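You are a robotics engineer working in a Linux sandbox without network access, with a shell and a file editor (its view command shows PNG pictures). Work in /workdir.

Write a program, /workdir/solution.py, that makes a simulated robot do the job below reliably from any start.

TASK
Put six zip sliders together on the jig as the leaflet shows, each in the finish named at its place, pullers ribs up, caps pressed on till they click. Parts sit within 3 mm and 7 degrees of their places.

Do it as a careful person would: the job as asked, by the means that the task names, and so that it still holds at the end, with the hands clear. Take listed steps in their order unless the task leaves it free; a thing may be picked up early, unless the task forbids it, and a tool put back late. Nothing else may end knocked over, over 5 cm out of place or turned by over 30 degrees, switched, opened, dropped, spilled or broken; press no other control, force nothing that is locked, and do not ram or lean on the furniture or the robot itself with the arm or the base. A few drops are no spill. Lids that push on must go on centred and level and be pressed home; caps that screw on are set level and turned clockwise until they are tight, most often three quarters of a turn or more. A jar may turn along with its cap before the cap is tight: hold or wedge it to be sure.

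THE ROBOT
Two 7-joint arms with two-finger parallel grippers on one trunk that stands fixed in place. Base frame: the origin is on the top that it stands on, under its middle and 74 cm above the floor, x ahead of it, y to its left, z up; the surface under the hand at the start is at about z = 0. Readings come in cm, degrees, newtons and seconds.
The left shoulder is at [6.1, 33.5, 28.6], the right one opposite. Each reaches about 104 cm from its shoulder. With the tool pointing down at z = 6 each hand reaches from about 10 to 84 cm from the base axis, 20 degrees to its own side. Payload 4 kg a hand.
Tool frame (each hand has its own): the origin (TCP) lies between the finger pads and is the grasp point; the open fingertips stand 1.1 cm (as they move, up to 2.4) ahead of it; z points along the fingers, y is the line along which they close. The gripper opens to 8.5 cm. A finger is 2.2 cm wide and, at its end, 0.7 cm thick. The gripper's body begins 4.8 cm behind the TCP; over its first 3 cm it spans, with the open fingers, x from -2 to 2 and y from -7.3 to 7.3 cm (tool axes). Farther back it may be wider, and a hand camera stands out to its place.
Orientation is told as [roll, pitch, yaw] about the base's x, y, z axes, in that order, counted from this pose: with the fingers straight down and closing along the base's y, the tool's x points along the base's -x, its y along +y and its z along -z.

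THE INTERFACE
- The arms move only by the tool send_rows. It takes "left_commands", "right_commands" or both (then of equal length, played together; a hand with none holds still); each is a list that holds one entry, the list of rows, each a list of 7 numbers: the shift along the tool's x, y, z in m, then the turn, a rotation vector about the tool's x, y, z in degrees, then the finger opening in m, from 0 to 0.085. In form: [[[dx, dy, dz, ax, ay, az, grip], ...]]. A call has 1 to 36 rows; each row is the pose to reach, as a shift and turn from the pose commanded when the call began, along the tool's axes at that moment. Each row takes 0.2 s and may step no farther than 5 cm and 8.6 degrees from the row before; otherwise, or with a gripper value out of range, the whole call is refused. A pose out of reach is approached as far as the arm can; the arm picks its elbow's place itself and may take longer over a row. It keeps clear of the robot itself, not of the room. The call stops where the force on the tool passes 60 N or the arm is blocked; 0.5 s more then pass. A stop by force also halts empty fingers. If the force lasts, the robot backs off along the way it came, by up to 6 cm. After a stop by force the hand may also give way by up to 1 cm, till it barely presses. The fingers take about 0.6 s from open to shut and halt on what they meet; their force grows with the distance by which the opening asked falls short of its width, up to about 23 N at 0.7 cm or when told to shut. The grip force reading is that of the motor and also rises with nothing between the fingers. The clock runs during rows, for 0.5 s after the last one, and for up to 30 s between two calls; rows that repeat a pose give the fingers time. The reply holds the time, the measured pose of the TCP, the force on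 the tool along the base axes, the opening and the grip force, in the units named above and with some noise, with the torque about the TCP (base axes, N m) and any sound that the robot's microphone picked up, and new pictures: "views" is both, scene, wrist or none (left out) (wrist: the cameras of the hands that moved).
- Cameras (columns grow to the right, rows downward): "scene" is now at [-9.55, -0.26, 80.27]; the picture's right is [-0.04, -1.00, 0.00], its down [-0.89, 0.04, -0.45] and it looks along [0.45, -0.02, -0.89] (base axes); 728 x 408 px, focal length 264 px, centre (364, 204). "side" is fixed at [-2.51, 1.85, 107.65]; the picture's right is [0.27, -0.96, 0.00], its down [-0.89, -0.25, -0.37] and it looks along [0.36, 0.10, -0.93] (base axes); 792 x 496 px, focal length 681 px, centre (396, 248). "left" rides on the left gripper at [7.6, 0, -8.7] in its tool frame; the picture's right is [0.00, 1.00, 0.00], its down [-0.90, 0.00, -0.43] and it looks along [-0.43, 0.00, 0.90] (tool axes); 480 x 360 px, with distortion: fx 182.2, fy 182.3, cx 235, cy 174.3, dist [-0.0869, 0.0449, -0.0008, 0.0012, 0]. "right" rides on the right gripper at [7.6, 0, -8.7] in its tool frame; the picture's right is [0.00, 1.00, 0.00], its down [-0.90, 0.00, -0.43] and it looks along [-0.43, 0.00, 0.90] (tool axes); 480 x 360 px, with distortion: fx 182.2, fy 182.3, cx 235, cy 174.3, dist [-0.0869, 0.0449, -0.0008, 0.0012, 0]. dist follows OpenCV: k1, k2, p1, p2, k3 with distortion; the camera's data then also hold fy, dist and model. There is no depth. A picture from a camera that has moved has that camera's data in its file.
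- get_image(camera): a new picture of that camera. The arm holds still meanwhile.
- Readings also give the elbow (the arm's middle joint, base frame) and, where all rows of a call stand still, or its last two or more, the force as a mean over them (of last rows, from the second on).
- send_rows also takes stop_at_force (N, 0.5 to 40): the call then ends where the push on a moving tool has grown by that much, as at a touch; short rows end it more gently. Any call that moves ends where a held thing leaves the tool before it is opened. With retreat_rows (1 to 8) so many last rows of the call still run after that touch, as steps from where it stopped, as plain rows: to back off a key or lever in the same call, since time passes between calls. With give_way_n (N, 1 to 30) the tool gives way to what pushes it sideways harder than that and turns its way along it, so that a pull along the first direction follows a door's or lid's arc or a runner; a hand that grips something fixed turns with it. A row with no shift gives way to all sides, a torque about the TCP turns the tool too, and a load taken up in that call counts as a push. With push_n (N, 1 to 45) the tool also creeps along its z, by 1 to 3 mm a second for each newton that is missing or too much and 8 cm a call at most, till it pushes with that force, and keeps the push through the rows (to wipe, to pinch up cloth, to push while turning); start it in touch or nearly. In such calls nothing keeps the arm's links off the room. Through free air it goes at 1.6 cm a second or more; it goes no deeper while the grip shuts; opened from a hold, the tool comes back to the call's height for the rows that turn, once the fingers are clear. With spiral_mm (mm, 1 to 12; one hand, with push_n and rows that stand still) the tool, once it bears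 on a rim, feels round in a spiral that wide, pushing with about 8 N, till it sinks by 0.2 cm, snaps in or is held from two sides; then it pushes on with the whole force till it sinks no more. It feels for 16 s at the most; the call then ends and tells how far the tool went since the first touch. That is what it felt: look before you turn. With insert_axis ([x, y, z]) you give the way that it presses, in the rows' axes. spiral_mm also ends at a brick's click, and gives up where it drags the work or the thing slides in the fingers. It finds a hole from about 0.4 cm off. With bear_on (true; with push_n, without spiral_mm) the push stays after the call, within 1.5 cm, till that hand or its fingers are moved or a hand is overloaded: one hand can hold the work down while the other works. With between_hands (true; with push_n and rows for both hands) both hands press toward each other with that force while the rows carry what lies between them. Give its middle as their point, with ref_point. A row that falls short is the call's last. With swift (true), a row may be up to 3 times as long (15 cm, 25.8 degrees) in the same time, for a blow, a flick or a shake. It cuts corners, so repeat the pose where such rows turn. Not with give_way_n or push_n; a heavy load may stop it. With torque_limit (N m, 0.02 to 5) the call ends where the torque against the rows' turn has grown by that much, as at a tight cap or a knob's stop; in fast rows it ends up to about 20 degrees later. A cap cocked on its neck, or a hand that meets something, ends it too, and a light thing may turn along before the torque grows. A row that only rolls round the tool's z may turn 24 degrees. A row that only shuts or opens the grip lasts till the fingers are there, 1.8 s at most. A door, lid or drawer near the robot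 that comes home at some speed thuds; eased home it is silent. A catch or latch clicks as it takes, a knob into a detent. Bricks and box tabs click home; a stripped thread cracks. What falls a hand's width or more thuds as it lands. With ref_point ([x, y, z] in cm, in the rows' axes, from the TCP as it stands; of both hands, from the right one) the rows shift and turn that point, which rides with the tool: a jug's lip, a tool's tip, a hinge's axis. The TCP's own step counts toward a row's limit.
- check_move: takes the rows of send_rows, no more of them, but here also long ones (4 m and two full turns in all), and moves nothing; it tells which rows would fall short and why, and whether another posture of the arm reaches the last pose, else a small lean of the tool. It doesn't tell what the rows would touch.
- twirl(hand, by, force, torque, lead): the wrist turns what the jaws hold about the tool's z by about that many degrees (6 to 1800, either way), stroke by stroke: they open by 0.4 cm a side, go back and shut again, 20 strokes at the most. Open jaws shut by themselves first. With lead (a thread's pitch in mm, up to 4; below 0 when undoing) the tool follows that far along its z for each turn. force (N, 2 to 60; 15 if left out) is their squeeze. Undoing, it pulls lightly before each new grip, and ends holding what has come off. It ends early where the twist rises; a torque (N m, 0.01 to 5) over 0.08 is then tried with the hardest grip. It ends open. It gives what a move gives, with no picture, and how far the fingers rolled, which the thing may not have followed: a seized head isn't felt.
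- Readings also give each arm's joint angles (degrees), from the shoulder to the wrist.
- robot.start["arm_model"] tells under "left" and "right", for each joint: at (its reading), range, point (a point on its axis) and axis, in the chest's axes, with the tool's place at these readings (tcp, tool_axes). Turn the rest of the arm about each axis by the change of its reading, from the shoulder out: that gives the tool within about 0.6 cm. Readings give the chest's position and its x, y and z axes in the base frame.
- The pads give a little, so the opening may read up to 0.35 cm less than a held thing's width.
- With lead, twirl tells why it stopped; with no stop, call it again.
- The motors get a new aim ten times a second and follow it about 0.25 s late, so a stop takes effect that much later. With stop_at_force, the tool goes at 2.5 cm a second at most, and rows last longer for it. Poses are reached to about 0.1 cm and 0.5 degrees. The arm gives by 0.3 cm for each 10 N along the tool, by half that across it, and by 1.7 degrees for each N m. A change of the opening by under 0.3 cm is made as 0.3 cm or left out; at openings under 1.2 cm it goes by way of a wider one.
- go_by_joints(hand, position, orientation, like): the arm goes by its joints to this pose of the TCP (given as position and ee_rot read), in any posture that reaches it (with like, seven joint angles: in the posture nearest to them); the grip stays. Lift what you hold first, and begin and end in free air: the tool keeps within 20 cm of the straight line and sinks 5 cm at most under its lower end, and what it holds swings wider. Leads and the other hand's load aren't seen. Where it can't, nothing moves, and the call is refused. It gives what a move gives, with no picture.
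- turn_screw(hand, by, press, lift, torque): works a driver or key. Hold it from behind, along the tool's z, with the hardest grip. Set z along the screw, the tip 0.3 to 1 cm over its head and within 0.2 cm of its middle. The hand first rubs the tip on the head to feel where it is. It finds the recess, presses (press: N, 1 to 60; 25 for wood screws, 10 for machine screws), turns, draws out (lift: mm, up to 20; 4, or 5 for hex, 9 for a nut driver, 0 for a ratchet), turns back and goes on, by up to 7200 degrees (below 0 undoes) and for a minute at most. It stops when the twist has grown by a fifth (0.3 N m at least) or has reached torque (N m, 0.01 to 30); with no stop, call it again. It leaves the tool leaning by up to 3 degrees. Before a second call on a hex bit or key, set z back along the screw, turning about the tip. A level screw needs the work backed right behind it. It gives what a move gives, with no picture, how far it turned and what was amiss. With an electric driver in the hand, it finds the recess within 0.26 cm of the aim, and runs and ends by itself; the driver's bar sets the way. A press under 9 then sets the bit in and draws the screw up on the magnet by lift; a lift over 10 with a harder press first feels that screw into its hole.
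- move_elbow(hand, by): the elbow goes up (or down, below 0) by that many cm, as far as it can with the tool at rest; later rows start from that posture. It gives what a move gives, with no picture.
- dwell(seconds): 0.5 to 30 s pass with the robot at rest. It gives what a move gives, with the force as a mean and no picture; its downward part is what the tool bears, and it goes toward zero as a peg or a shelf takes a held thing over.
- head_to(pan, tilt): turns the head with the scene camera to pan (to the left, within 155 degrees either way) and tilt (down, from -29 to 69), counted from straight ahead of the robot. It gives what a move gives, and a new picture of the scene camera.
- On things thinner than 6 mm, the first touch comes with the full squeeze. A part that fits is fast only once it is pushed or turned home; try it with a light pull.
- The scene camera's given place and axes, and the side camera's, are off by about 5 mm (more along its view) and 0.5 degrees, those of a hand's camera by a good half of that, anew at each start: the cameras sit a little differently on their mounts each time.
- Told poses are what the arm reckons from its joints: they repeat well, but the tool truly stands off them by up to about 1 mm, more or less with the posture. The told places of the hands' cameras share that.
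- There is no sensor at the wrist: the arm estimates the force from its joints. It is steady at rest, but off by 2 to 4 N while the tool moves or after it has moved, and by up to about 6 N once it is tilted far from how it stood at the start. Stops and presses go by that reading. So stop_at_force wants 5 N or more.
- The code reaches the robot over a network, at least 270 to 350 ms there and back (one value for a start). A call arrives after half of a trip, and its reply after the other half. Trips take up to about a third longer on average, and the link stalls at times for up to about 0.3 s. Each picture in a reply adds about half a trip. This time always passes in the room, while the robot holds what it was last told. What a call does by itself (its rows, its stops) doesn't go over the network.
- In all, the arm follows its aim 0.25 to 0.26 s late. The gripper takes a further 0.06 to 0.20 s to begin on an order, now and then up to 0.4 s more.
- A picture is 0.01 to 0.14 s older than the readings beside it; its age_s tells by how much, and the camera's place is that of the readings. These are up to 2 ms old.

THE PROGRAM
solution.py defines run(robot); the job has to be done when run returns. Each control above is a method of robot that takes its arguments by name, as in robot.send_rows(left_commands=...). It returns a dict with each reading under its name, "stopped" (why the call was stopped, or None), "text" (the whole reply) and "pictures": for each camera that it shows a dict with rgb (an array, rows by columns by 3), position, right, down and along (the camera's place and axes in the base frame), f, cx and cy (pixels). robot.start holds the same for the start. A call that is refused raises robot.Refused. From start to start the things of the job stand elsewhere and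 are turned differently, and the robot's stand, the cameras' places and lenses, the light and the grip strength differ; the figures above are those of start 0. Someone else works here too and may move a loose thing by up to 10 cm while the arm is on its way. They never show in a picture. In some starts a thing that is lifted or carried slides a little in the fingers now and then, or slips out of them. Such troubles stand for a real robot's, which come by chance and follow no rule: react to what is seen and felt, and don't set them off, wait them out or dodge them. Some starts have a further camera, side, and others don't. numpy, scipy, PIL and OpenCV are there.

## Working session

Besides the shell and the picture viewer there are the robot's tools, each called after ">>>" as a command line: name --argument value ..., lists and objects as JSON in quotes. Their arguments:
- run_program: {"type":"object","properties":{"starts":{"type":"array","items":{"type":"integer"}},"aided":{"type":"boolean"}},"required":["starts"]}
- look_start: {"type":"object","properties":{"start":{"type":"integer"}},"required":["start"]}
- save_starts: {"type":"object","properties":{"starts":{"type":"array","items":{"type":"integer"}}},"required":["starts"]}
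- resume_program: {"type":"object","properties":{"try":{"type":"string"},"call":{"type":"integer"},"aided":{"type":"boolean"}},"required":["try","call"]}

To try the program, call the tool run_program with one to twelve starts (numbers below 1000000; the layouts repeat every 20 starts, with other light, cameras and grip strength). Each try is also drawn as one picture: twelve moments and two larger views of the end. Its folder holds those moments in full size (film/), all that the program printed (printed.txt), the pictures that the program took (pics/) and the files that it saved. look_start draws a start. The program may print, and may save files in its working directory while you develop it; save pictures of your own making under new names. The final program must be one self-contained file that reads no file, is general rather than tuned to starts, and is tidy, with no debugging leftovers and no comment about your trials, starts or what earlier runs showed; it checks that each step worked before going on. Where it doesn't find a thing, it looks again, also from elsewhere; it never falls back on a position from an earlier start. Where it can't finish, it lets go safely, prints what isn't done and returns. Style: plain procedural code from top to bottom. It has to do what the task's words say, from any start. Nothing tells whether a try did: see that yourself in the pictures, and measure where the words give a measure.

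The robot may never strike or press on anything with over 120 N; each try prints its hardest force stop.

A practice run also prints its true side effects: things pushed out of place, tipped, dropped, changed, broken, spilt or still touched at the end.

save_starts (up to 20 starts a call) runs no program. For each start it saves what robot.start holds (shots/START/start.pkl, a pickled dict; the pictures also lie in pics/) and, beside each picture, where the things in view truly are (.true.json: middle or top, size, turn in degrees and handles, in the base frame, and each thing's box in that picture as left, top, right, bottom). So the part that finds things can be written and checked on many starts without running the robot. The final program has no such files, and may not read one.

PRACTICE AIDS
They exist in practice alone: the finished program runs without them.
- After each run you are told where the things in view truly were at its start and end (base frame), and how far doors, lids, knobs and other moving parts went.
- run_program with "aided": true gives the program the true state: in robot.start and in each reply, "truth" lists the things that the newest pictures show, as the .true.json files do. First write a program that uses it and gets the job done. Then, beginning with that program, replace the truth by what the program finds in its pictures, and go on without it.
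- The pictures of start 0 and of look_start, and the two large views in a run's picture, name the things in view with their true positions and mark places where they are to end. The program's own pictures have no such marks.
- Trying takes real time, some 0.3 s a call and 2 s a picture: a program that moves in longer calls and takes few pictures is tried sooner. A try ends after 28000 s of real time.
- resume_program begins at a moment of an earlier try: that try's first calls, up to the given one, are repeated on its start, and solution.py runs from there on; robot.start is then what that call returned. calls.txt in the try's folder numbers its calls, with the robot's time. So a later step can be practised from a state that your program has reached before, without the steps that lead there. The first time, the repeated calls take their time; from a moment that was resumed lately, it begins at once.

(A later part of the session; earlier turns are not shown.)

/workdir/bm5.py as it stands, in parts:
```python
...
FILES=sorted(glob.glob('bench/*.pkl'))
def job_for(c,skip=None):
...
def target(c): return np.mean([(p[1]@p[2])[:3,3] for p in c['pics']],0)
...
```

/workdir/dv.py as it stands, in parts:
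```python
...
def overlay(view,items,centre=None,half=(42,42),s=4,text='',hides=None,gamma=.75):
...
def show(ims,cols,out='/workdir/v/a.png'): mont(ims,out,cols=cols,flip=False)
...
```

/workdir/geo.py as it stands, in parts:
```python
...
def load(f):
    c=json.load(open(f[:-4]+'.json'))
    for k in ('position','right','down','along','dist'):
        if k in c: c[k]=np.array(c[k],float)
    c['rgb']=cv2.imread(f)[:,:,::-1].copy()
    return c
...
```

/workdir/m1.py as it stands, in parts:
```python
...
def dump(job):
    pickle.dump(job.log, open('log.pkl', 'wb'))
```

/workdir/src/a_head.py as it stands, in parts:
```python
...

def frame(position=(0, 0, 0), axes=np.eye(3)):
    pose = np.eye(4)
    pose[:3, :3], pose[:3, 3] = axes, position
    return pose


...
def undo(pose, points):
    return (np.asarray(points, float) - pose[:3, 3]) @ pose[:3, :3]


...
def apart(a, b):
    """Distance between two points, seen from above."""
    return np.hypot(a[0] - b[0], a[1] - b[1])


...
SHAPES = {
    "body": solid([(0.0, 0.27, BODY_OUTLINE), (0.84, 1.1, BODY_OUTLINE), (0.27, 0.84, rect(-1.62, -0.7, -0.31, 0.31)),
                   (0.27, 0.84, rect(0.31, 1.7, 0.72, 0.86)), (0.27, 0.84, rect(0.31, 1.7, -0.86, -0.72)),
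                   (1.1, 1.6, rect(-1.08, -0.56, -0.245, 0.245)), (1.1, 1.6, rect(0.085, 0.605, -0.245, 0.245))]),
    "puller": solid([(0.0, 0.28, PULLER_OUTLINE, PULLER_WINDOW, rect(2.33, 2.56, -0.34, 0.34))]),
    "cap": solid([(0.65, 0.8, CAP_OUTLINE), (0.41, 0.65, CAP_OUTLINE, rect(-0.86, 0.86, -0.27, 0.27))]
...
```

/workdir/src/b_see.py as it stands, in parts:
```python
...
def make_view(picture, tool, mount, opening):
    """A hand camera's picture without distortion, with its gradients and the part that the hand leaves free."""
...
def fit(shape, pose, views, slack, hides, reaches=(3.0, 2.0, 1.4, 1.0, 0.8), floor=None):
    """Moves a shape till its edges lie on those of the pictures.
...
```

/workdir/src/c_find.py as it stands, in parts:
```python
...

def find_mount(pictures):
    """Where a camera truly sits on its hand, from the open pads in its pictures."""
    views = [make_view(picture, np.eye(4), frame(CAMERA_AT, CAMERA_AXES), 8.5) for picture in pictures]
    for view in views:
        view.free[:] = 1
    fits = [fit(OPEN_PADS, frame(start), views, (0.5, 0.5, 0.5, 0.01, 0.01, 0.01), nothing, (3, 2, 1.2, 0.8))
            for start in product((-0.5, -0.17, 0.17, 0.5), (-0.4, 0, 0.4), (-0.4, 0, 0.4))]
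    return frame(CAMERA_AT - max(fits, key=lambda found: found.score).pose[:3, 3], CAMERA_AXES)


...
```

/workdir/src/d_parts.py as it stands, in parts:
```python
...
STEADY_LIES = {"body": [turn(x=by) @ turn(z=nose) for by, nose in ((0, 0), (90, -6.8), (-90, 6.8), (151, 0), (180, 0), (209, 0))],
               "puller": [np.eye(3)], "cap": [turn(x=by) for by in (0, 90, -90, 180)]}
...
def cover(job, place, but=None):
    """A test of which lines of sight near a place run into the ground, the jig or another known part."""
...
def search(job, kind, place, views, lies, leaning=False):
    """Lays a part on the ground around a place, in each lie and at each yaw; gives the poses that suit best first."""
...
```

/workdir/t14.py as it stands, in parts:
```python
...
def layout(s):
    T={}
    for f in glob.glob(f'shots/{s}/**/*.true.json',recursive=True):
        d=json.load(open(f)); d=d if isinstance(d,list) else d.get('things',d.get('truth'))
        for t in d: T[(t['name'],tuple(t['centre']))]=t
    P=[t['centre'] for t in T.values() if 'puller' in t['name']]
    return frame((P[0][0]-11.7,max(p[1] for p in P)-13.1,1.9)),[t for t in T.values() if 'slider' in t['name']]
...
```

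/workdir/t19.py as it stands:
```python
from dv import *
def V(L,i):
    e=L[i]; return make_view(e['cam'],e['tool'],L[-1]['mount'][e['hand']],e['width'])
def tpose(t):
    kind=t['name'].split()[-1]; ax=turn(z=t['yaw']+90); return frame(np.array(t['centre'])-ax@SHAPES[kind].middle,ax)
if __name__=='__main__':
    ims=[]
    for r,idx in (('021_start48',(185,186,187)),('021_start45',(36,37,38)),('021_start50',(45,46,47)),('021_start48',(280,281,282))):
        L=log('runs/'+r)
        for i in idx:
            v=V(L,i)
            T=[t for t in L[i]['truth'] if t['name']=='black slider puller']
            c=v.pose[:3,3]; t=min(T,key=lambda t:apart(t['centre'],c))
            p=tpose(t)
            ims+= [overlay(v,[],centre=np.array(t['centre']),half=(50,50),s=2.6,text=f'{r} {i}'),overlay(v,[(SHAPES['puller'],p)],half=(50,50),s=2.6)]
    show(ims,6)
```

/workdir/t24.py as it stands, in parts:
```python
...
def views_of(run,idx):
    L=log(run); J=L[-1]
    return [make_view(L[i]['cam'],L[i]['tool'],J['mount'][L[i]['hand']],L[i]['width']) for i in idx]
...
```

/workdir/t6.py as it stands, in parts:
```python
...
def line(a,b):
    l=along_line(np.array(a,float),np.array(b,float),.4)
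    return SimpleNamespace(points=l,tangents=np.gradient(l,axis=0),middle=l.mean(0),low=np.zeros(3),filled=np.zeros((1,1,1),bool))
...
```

```bash
cd /workdir; sed -n 640,668p runs/025_start78/calls.txt | cut -c1-250; grep -n -B12 -m1 "PLAN.* 3 black cap" runs/025_start78/printed.txt | cut -c1-200; grep -A12 -m1 "PLAN.* 3 black cap" runs/025_start78/printed.txt | cut -c1-200; sed -n 1,3p runs/025_start78/calls.txt | cut -c1-300
```

```text
640 1789.0 s send_rows
641 1790.2 s send_rows
642 1792.0 s send_rows
643 1793.5 s send_rows
644 1795.4 s send_rows
645 1798.1 s send_rows
646 1799.8 s send_rows
647 1801.6 s send_rows
648 1806.1 s send_rows
649 1808.5 s send_rows
650 1810.0 s send_rows
651 1812.1 s send_rows
652 1813.4 s send_rows
653 1818.5 s send_rows
654 1820.4 s send_rows
655 1821.7 s send_rows
656 1823.0 s send_rows
657 1825.1 s send_rows
658 1826.2 s send_rows
659 1828.2 s send_rows
660 1829.7 s send_rows
661 1831.6 s send_rows
662 1834.3 s send_rows
663 1835.9 s send_rows
664 1842.0 s send_rows
665 1844.0 s send_rows
666 1846.4 s send_rows
667 1848.0 s send_rows
668 1850.1 s send_rows
280-  shut c606 [25.85, -16.82, 3.54] F [-2.3, 1.1, -0.7] w 0.92 
281-  set (0, 0) 0.58 c612 [25.91, 11.96, 6.25] F [-1.0, -0.2, 8.4] w 0.92 
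282-  set (0.2, 0) 0.67 c616 [26.16, 11.93, 6.34] F [0.3, 0.7, 9.7] w 0.92 
283-  set (-0.2, 0) 0.23 c620 [25.69, 11.88, 5.9] F [-0.7, 0.8, 4.8] w 0.92 
284-  press 0.30: 0.12 c625 [25.82, 11.96, 6.33] F [-1.0, 1.0, 8.3] w 0.0 
285-  press 0.70: 0.01 c626 [25.86, 11.97, 6.22] F [-1.9, -1.3, 14.3] w 0.0 SNAP
286-PLAN t1752 c627 2 silver cap [26.67, -25.38, 1.3] y176 t0 left w0.9 o2.5 cost 2.6 lean 0 FIT
287-  check 0.04 [0.55]
288-  shut c633 [26.61, -25.33, 3.52] F [0.7, 1.3, 1.2] w 0.92 
289-  set (0, 0) 0.17 c640 [25.87, 6.29, 5.79] F [1.4, 2.6, 4.6] w 0.92 
290-  press 0.30: 0.10 c645 [25.83, 6.28, 6.31] F [-0.4, 2.6, 14.0] w 0.0 
291-  press 0.70: 0.00 c646 [25.8, 6.29, 6.21] F [-1.8, 4.7, 21.2] w 0.0 SNAP
292:PLAN t1801 c647 3 black cap [17.37, -25.99, 1.29] y104 t0 left w0.9 o2.5 cost 3.0 lean 0 FIT
PLAN t1801 c647 3 black cap [17.37, -25.99, 1.29] y104 t0 left w0.9 o2.5 cost 3.0 lean 0 FIT
  check 0.06 [0.68]
  shut c651 [17.39, -26.02, 3.51] F [1.1, 2.7, 2.0] w 0.92 
  set (0, 0) 0.12 c657 [25.77, 0.72, 5.74] F [1.9, 2.8, 1.9] w 0.92 
  press 0.30: 0.12 c662 [25.86, 0.73, 6.33] F [1.6, 3.8, 13.1] w 0.0 
PLAN t1835 c663 4 silver cap [14.8, -13.93, 0.39] y75 t0 left w2.1 o3.2 cost 17.9 lean 0 stop [22.16, -7.74, 2.34] y-30 t0
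  check 0.07 [0.61]
  shut c668 [14.25, -13.79, 2.58] F [1.9, 2.6, 1.0] w 2.08 
  put down c671 [22.53, -7.18, 4.53] F [1.5, 2.5, 1.5] w 2.08 
  again p258 [22.2, -7.7] silver cap [22.28, -7.62, 2.3] y149 t0 flat s2.3 tr1.3 [0.53, 0.66, 0.55] [0.0, 0.4] 
PLAN t1868 c676 4 silver cap [22.28, -7.62, 2.3] y149 t0 left w0.9 o2.0 cost 2.3 lean 0 FIT
  holder [ 0.07 -0.01 -0.  ] [0.33 0.25 0.29]
  seat p261 body [-0.06, 0.13, 0.0] [-0.0, -0.0, 0.8] s3.7 [0.77, 0.71, 0.53] T[s [0.09, -0.08, 0.0] y0 t0]
1 0.9 s send_rows
2 6.2 s send_rows
3 8.5 s send_rows
```

View /workdir/runs/025_start78/film.png

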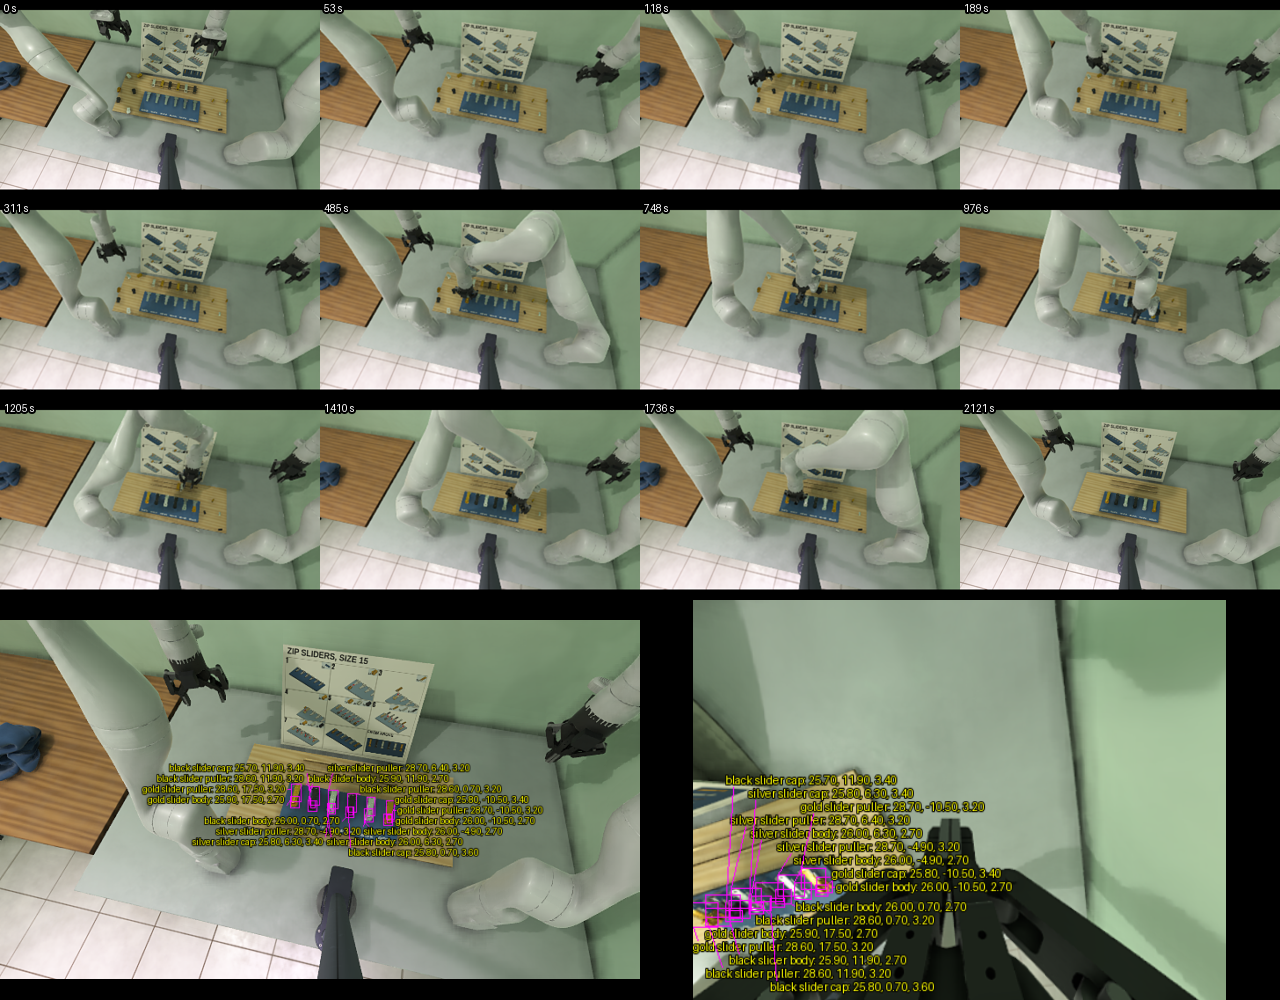

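```bash
cd /workdir; cat t24.py | head -30; cat mkb.py; cat bm5.py; cat mkres.py; cat t14.py
```

```text
from dv import *
def views_of(run,idx):
    L=log(run); J=L[-1]
    return [make_view(L[i]['cam'],L[i]['tool'],J['mount'][L[i]['hand']],L[i]['width']) for i in idx]
if __name__=='__main__':
    ims=[]
    for run,idx,c in [('runs/024_start46',[53,54,55],(33.1,-26.5,1.3)),('runs/024_start41',[53,54,55],(29.5,-24.1,1.3)),('runs/024_start48',[141,142,143],(28.2,6.9,3.2))]:
        for v in views_of(run,idx): ims.append(overlay(v,[],centre=np.array(c),half=(60,45),s=4))
    show(ims,3)
"""mkb.py RUNGLOB : one file per look"""
from dv import *
import re
os.makedirs('/workdir/bench',exist_ok=True)
for run in sorted(glob.glob(sys.argv[1])):
    L=log(run); J=L[-1]; txt=open(run+'/printed.txt').read(); looks={}
    for m in re.finditer(r'(examine|again|unpressed) p(\d+) \[([-\d.]+), ([-\d.]+)\] (\S+)',txt): looks.setdefault(int(m[2]),[]).append((m[1],float(m[3]),float(m[4]),m[5]))
    for m in re.finditer(r'seat p(\d+) (\w+)',txt): looks.setdefault(int(m[1]),[]).append(('seat',m[2]))
    n=0
    for i,what in looks.items():
        es=L[i-2:i+1]
        if len({e['hand'] for e in es})>1 or any(e['width']<8 for e in es) or not es[-1]['truth']: continue
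        T={(t['name'],tuple(t['centre'])):t for e in es for t in e['truth'] if 'slider' in t['name']}
        pickle.dump(dict(pics=[(e['cam'],e['tool'],J['mount'][e['hand']],e['width']) for e in es],truth=list(T.values()),jig=J['jig'],what=what),open('bench/%s_%03d.pkl'%(run.split('/')[-1],i),'wb')); n+=1
    print(run,n); del L
"""bm5.py 'python overrides' : scores of true parts and of false spots"""
import sys,collections
exec(open('t19.py').read().split("if __name__")[0].replace("from dv import *",open('dv.py').read()))
FILES=sorted(glob.glob('bench/*.pkl'))
def job_for(c,skip=None):
    job=fake_job(c['jig'])
    for t in c['truth']:
        if t['tilt']<=5 and t is not skip:
            k=t['name'].split()[-1]; p=tpose(t); x,y,z=undo(c['jig'],t['centre'])
            seated=abs(y)<15 and abs(x-{'body':-1.75,'puller':.9,'cap':-2}[k])<.4 and z>.7
            if skip and seated and KINDS.index(k)>KINDS.index(skip['name'].split()[-1]) and apart(t['centre'],skip['centre'])<3.5: seated=False
            job.parts.append(SimpleNamespace(kind=k,pose=p,seated=seated,finish=t['name'].split()[0]))
    note_supports(job); return job
def target(c): return np.mean([(p[1]@p[2])[:3,3] for p in c['pics']],0)
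def evaluate(name,neg=True,kinds=KINDS,every=1):
    R=collections.defaultdict(list); N=collections.defaultdict(list); rng=np.random.default_rng(0); t0=time.time()
    for ci,fn in list(enumerate(FILES))[::every]:
        c=pickle.load(open(fn,'rb')); tg=target(c)
        pos=[t for t in c['truth'] if t['tilt']<4 and apart(t['centre'],tg)<3.6 and t['name'].split()[-1] in kinds]
        negs=[w for w in c['what'] if w[0]=='examine' and min(apart(t['centre'],w[1:3]) for t in c['truth'])>4.2 and (w[3]=='None' or abs(undo(c['jig'],(w[1],w[2],0))[0]+8)<1)][:1] if neg else []
        if not pos and not negs: continue
        views=[make_view(*p) for p in c['pics']]
        for t in pos:
            kind=t['name'].split()[-1]; job=job_for(c,t); true=tpose(t); x,y,z=undo(c['jig'],t['centre'])
            onjig=-3<x<2 and abs(y)<16
            m=apply(true,SHAPES[kind].middle)
            if min(sample(v.free,project(v,m[None]))[0] for v in views)<.9: continue
            start=frame(m+rng.normal(0,(.1,.1,.05)),turn(z=rng.normal(0,2)))@frame(-m)@true
            f=fit(SHAPES[kind],start,views,(0.3,0.3,0.2,2,3,5) if kind=='puller' else (0.3,0.3,0.02,.001,.001,5),cover(job,m))
            e=(apply(f.pose,SHAPES[kind].middle)-m)
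            R[(kind,'black' if 'black' in t['name'] else 'light','jig' if onjig else 'loose')].append((f.score/3,np.mean(f.shares),*e,ci))
        for w in negs:
            job=job_for(c); spot=np.array([w[1],w[2],1.3])
            for kind in kinds:
                if kind=='puller' and ci%3: continue
                fs=[settle(job,kind,p,views) for p in search(job,kind,spot,views,STEADY_LIES[kind][:1])[:2]]
                fs=[f for f in fs if not overlaps(job,f,None)]
                if fs: f=max(fs,key=lambda f:f.score); N[kind].append((f.score,np.mean(f.shares),ci))
    print('==',name,'%.0fs'%(time.time()-t0))
    for k in sorted(R):
        a=np.array(R[k]); e=a[:,2:5]-np.median(a[:,2:5],0)
        if k[0]!='cap' or k[2]!='jig': print('%-18s %s %s'%(' '.join(k),np.percentile(a[:,0],(3,15,50)).round(1),np.percentile(a[:,1],(3,15,50))), 'z %.2f sd %s'%(np.median(a[:,4]),e.std(0)) if k[0]=='puller' else '')
    for k in N:
        a=np.array(N[k]); o=np.argsort(-a[:,0])[:5]; print('neg',k,len(a),'score',np.percentile(a[:,0],(50,80)),a[o,0],'share',a[o,1],a[o,2].astype(int))
    sys.stdout.flush()
    return R,N
_mv=make_view
def wide(sd,k=20,sigma=.7,C=None):
    C=CONTRASTS if C is None else C
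    def mv(picture,tool,mount,opening):
        v=_mv(picture,tool,mount,opening); im=v.rgb+np.float32(k); den=cv2.GaussianBlur(im,(0,0),sd)
        v.du,v.dv=[(g/den)@C.T for g in gradients(cv2.GaussianBlur(im,(0,0),sigma))]
        v.grain=1+1.8*np.median(np.linalg.norm(v.du,axis=2)); return v
    globals()['make_view']=mv
def lin(g,sd,k=20,sigma=.7,C=None):
    C=CONTRASTS if C is None else C
    def mv(picture,tool,mount,opening):
        v=_mv(picture,tool,mount,opening); im=(v.rgb+np.float32(k))**np.float32(g); den=cv2.GaussianBlur(im,(0,0),sd)*np.float32(g)
        v.du,v.dv=[(d/den)@C.T for d in gradients(cv2.GaussianBlur(im,(0,0),sigma))]
        v.grain=1+1.8*np.median(np.linalg.norm(v.du,axis=2)); return v
    globals()['make_view']=mv
def capshape(L=1.03,W=.44,H=.83,dl=0.,dw=0.):
    O=rect(-L,L,-W,W); T=rect(-L+dl,L-dl,-W+dw,W-dw)
    SHAPES['cap']=solid([(0.65, H, T), (0.41, 0.65, O, rect(-0.86, 0.86, -0.27, 0.27))]
                 + [(0.0, 0.41, rect(*xs, *ys)) for xs in ((-L, -0.31), (0.31, L)) for ys in ((-W, -0.27), (0.27, W))]
                 + [(0.0, 0.41, rect(*xs, -0.3, 0.3)) for xs in ((-L, -0.86), (0.86, L))], 0.15)
def polar(c,lim=1.0):
    import inspect
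    src=cut_src('def nearest_edges','def motion').replace("    strength = np","    where = where + np.clip(%f * (du * nu + dv * nv)[:, 1:-1, 0], -%f, %f)\n    strength = np"%(c,lim,lim))
    exec(src,globals())
def cut_src(a,b):
    s=open('src/b_see.py').read(); return s[s.index(a):s.index(b)]
exec(sys.argv[1])
"""mkres.py RUN CALL [extra.py...] : builds solution.py that goes on from a saved state"""
import sys,base64,zlib,subprocess
from dv import *
job,L=load_state(sys.argv[1],call=int(sys.argv[2]))
d={k:v for k,v in vars(job).items() if k not in('now','rest','ground')}
d['lens']={h:SimpleNamespace(pose=v.pose,focal=v.focal,centre=v.centre,free=v.free) for h,v in job.lens.items()}
open('/tmp/res.py','w').write('''

import base64, zlib
def begin(robot):
    job = SimpleNamespace(**pickle.loads(zlib.decompress(base64.b64decode(%r))))
    job.robot, job.now = robot, robot.start
    upgrade(job)
    note_supports(job)
    return job
def upgrade(job): pass
def get_bearings(job): return []
_take_stock = take_stock
def take_stock(job, views, doubts=()):
    if views: _take_stock(job, views, doubts)
'''%base64.b64encode(zlib.compress(pickle.dumps(d))))
subprocess.run(['python','build.py','/tmp/res.py']+sys.argv[3:])
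# planner on the true layouts
from dv import *
import json
def layout(s):
    T={}
    for f in glob.glob(f'shots/{s}/**/*.true.json',recursive=True):
        d=json.load(open(f)); d=d if isinstance(d,list) else d.get('things',d.get('truth'))
        for t in d: T[(t['name'],tuple(t['centre']))]=t
    P=[t['centre'] for t in T.values() if 'puller' in t['name']]
    return frame((P[0][0]-11.7,max(p[1] for p in P)-13.1,1.9)),[t for t in T.values() if 'slider' in t['name']]
def mkpart(kind,pose,finish,flat=True): return SimpleNamespace(kind=kind,pose=pose,flat=flat,finish=finish,seated=False,failures=0,misses=0,regrip=False,trust=2,confirmed=False,hand='left' if kind!='cap' else 'right')
def populate(s):
    jig,T=layout(s); job=fake_job(jig)
    for t in T:
        if t['tilt']>3: continue
        kind=t['name'].split()[-1]; ax=turn(z=t['yaw']+90); pose=frame(np.array(t['centre'])-ax@SHAPES[kind].middle,ax)
        pose[2,3]=min((0,.9,1.8),key=lambda z:abs(z-pose[2,3]))
        job.parts.append(mkpart(kind,pose,t['name'].split()[0]))
    return job
if __name__=='__main__':
  for s in eval(sys.argv[1]):
    job=populate(s); jig=job.jig
    out=[];t0=time.time()
    for p in job.parts:
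        for i,pl in enumerate(job.places):
            if pl.finish!=p.finish: continue
            pl.parts={"body":SimpleNamespace(pose=seat_of(pl,"body"))}; plan=plan_grip(job,p,pl)
            if plan is None: out.append('NONE %s %s'%(p.kind,undo(jig,middle_of(p))))
            elif plan.cost>{'body':14,'cap':5,'puller':9}[p.kind]: out.append('%s%d:%.0f%s'%(p.kind[0],i,plan.cost,plan.hand[0]))
    lab=[]
    for ys in (HOLDER_YS[:3], HOLDER_YS[3:]):
        hand = HANDS[int(apply(job.jig, (0, ys[1], 0))[1] > 0)]
        lab.append((hand[0],room(job,hand,np.array([job.jig @ hand_at((-9, ys[1] + y, 8), 180) for y in (2.5, -2.5)])).round(1).tolist()))
    sv=[room(job,h,np.array(survey_poses(job,h)+[hand_at((42,np.sign(SH[h][1])*45,22),180+np.sign(SH[h][1])*20)])).round(1).tolist() for h in HANDS]
    print(s,jig[:2,3],round(time.time()-t0),*out,'\n    ',lab,sv[0],sv[1],flush=True)
```

```bash
cd /workdir; cat > t28.py <<'E'
from t24 import *
ims=[]
for run,i,c in [('runs/025_start64',189,(27.5,-20.6,2.3)),('runs/025_start64',197,(26.9,-20.5,2.3)),('runs/025_start64',254,(27.4,-20.7,2.3)),('runs/025_start64',164,(27.3,-3.6,2.3)),('runs/025_start78',274,(22.4,-8.1,2.3)),('runs/025_start76',242,(26,-10.35,2.3)),('runs/025_start75',169,(29.2,-26.5,1.3)),('runs/025_start78',270,(22.2,-7.5,2.3))]:
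    for v in views_of(run,[i-2,i-1,i]): ims.append(overlay(v,[],centre=np.array(c),half=(20,20),s=6,text='%s %d'%(run[-2:],i),gamma=.8))
show(ims,6)
E
python t28.py
```

```text
(no output)
```

View /workdir/v/a.png

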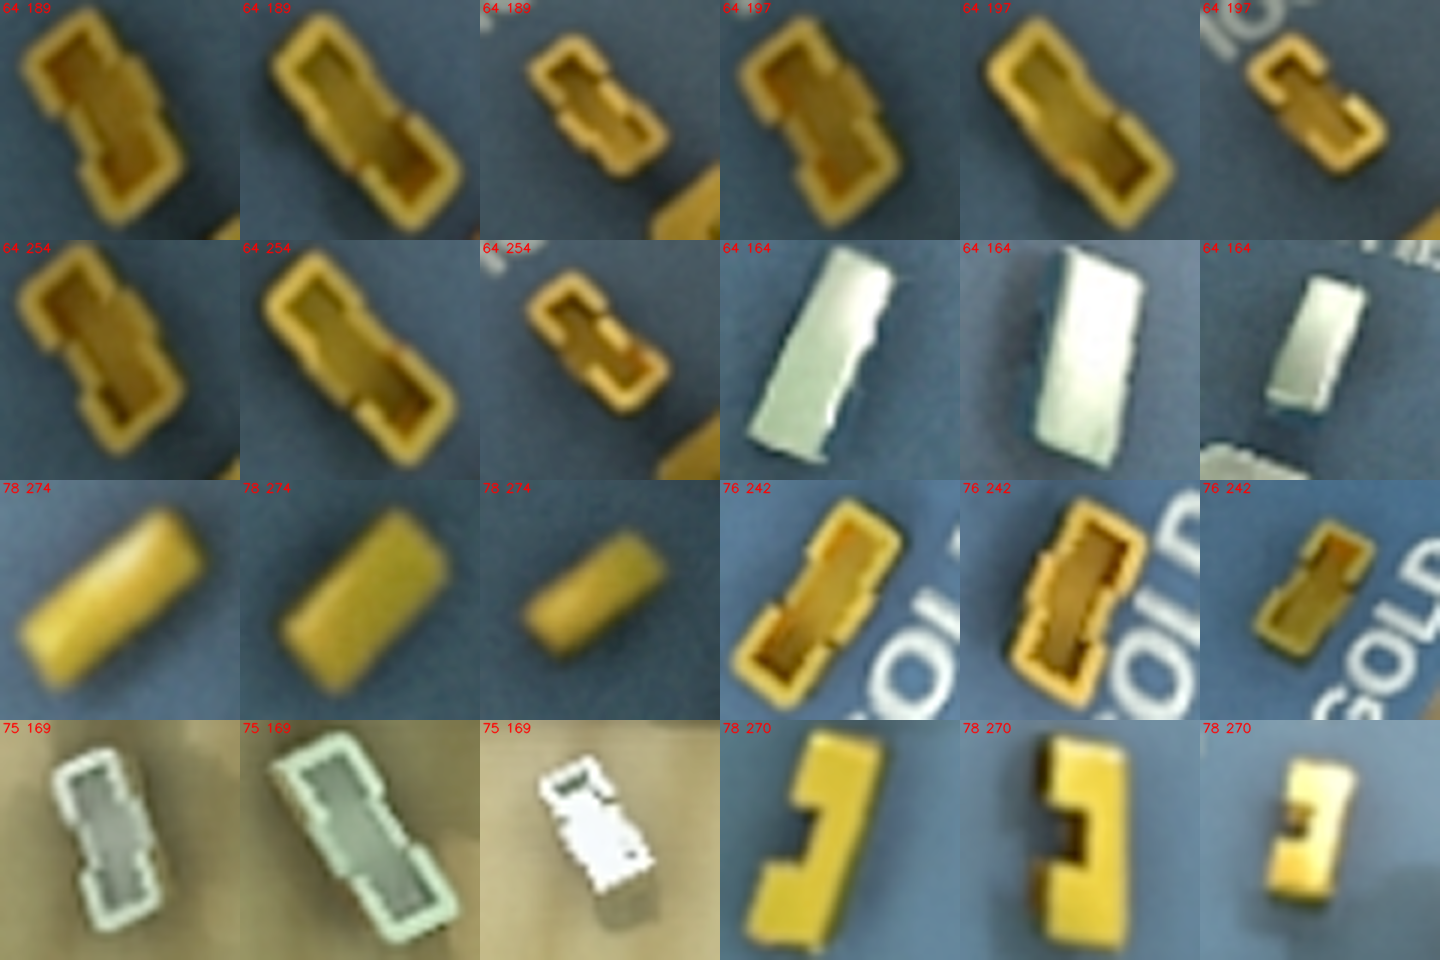

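```bash
cd /workdir; cat > t29.py <<'E'
from t14 import *
ims=[]
for s in range(20):
    st=pickle.load(open(f'shots/{s}/start.pkl','rb')); c=st['pictures']['scene']; jig,_=layout(s)
    im=np.ascontiguousarray(c['rgb'][...,::-1]); R=np.array([c['right'],c['down'],c['along']])
    def pr(p):
        l=R@(np.array(p)-c['position']); return tuple(int(v) for v in (l[0]/l[2]*c['f']+c['cx'],l[1]/l[2]*c['f']+c['cy']))
    for y,col in ((-58,(0,0,255)),(-68,(255,0,0)),(58,(0,0,255))): cv2.line(im,pr((10,y,0)),pr((60,y,0)),col,1)
    cv2.putText(im,'%d jig %.1f %.1f'%(s,*jig[:2,3]),(5,20),0,.7,(0,0,255),2)
    ims.append(cv2.resize(im,None,fx=.55,fy=.55,interpolation=cv2.INTER_AREA))
show(ims,4)
E
python t29.py
```

```text
(no output)
```

View /workdir/v/a.png

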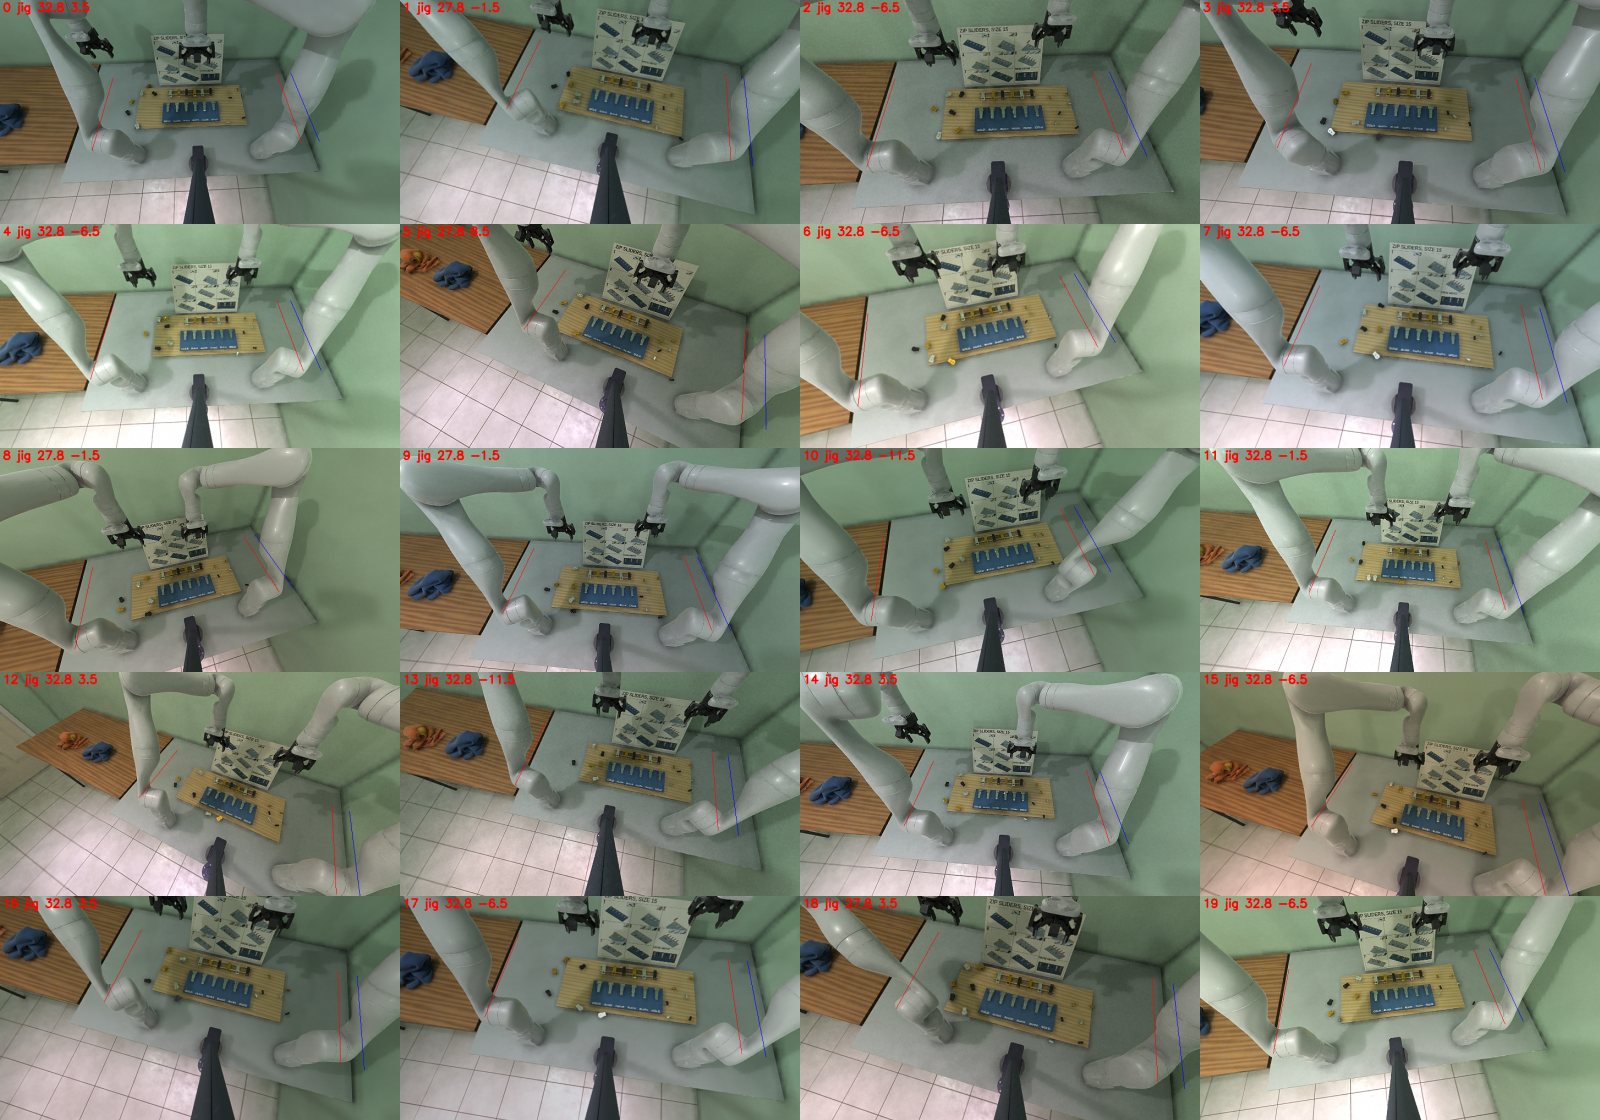

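```bash
cd /workdir; python mkb.py 'runs/025_*' ; ls bench | wc -l; du -sh bench; sed -n 1,12p t19.py; df -h . | tail -1
```

```text
runs/025_start61 81
runs/025_start62 43
runs/025_start64 78
runs/025_start71 42
runs/025_start72 74
runs/025_start75 46
runs/025_start76 81
runs/025_start77 44
runs/025_start78 70
runs/025_start79 48
1143
1.7G	bench
from dv import *
def V(L,i):
    e=L[i]; return make_view(e['cam'],e['tool'],L[-1]['mount'][e['hand']],e['width'])
def tpose(t):
    kind=t['name'].split()[-1]; ax=turn(z=t['yaw']+90); return frame(np.array(t['centre'])-ax@SHAPES[kind].middle,ax)
if __name__=='__main__':
    ims=[]
    for r,idx in (('021_start48',(185,186,187)),('021_start45',(36,37,38)),('021_start50',(45,46,47)),('021_start48',(280,281,282))):
        L=log('runs/'+r)
        for i in idx:
            v=V(L,i)
            T=[t for t in L[i]['truth'] if t['name']=='black slider puller']
/dev/vda        252G  9.7G   72G  12% /
```

```bash
cd /workdir; cat > bm6.py <<'E'
import sys
arg=sys.argv[1]; sys.argv[1]='pass'
exec(open('bm5.py').read())
out=[]
for ci,fn in list(enumerate(FILES))[int(arg)::2]:
    c=pickle.load(open(fn,'rb')); tg=target(c)
    if not any(w[0] in('again','examine') for w in c['what']): continue
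    pos=[t for t in c['truth'] if t['name'].endswith('cap') and min(abs(t['tilt']-k) for k in (0,90,180))<4 and any(w[0]!='seat' and apart(t['centre'],w[1:3])<2 for w in c['what'])]
    if not pos: continue
    views=[make_view(*p) for p in c['pics']]
    for t in pos:
        job=job_for(c,t); m=np.array(t['centre']); R=[]
        if -3<undo(c['jig'],m)[0]<2 and abs(undo(c['jig'],m)[1])<16: continue
        for lie in STEADY_LIES['cap']:
            fs=[fit(SHAPES['cap'],p,views,(0.5, 0.5, 0.02, 0.001, 0.001, 8),cover(job,m)) for p in search(job,'cap',m,views,[lie])[:2]]
            f=max(fs,key=lambda f:f.score); R.append((f.pose,f.score/3))
        out.append((fn,t,R))
pickle.dump(out,open('caplies%s.pkl'%arg,'wb')); print(len(out))
E
(python bm6.py 0 & python bm6.py 1; wait)
```

```text
66
67
```

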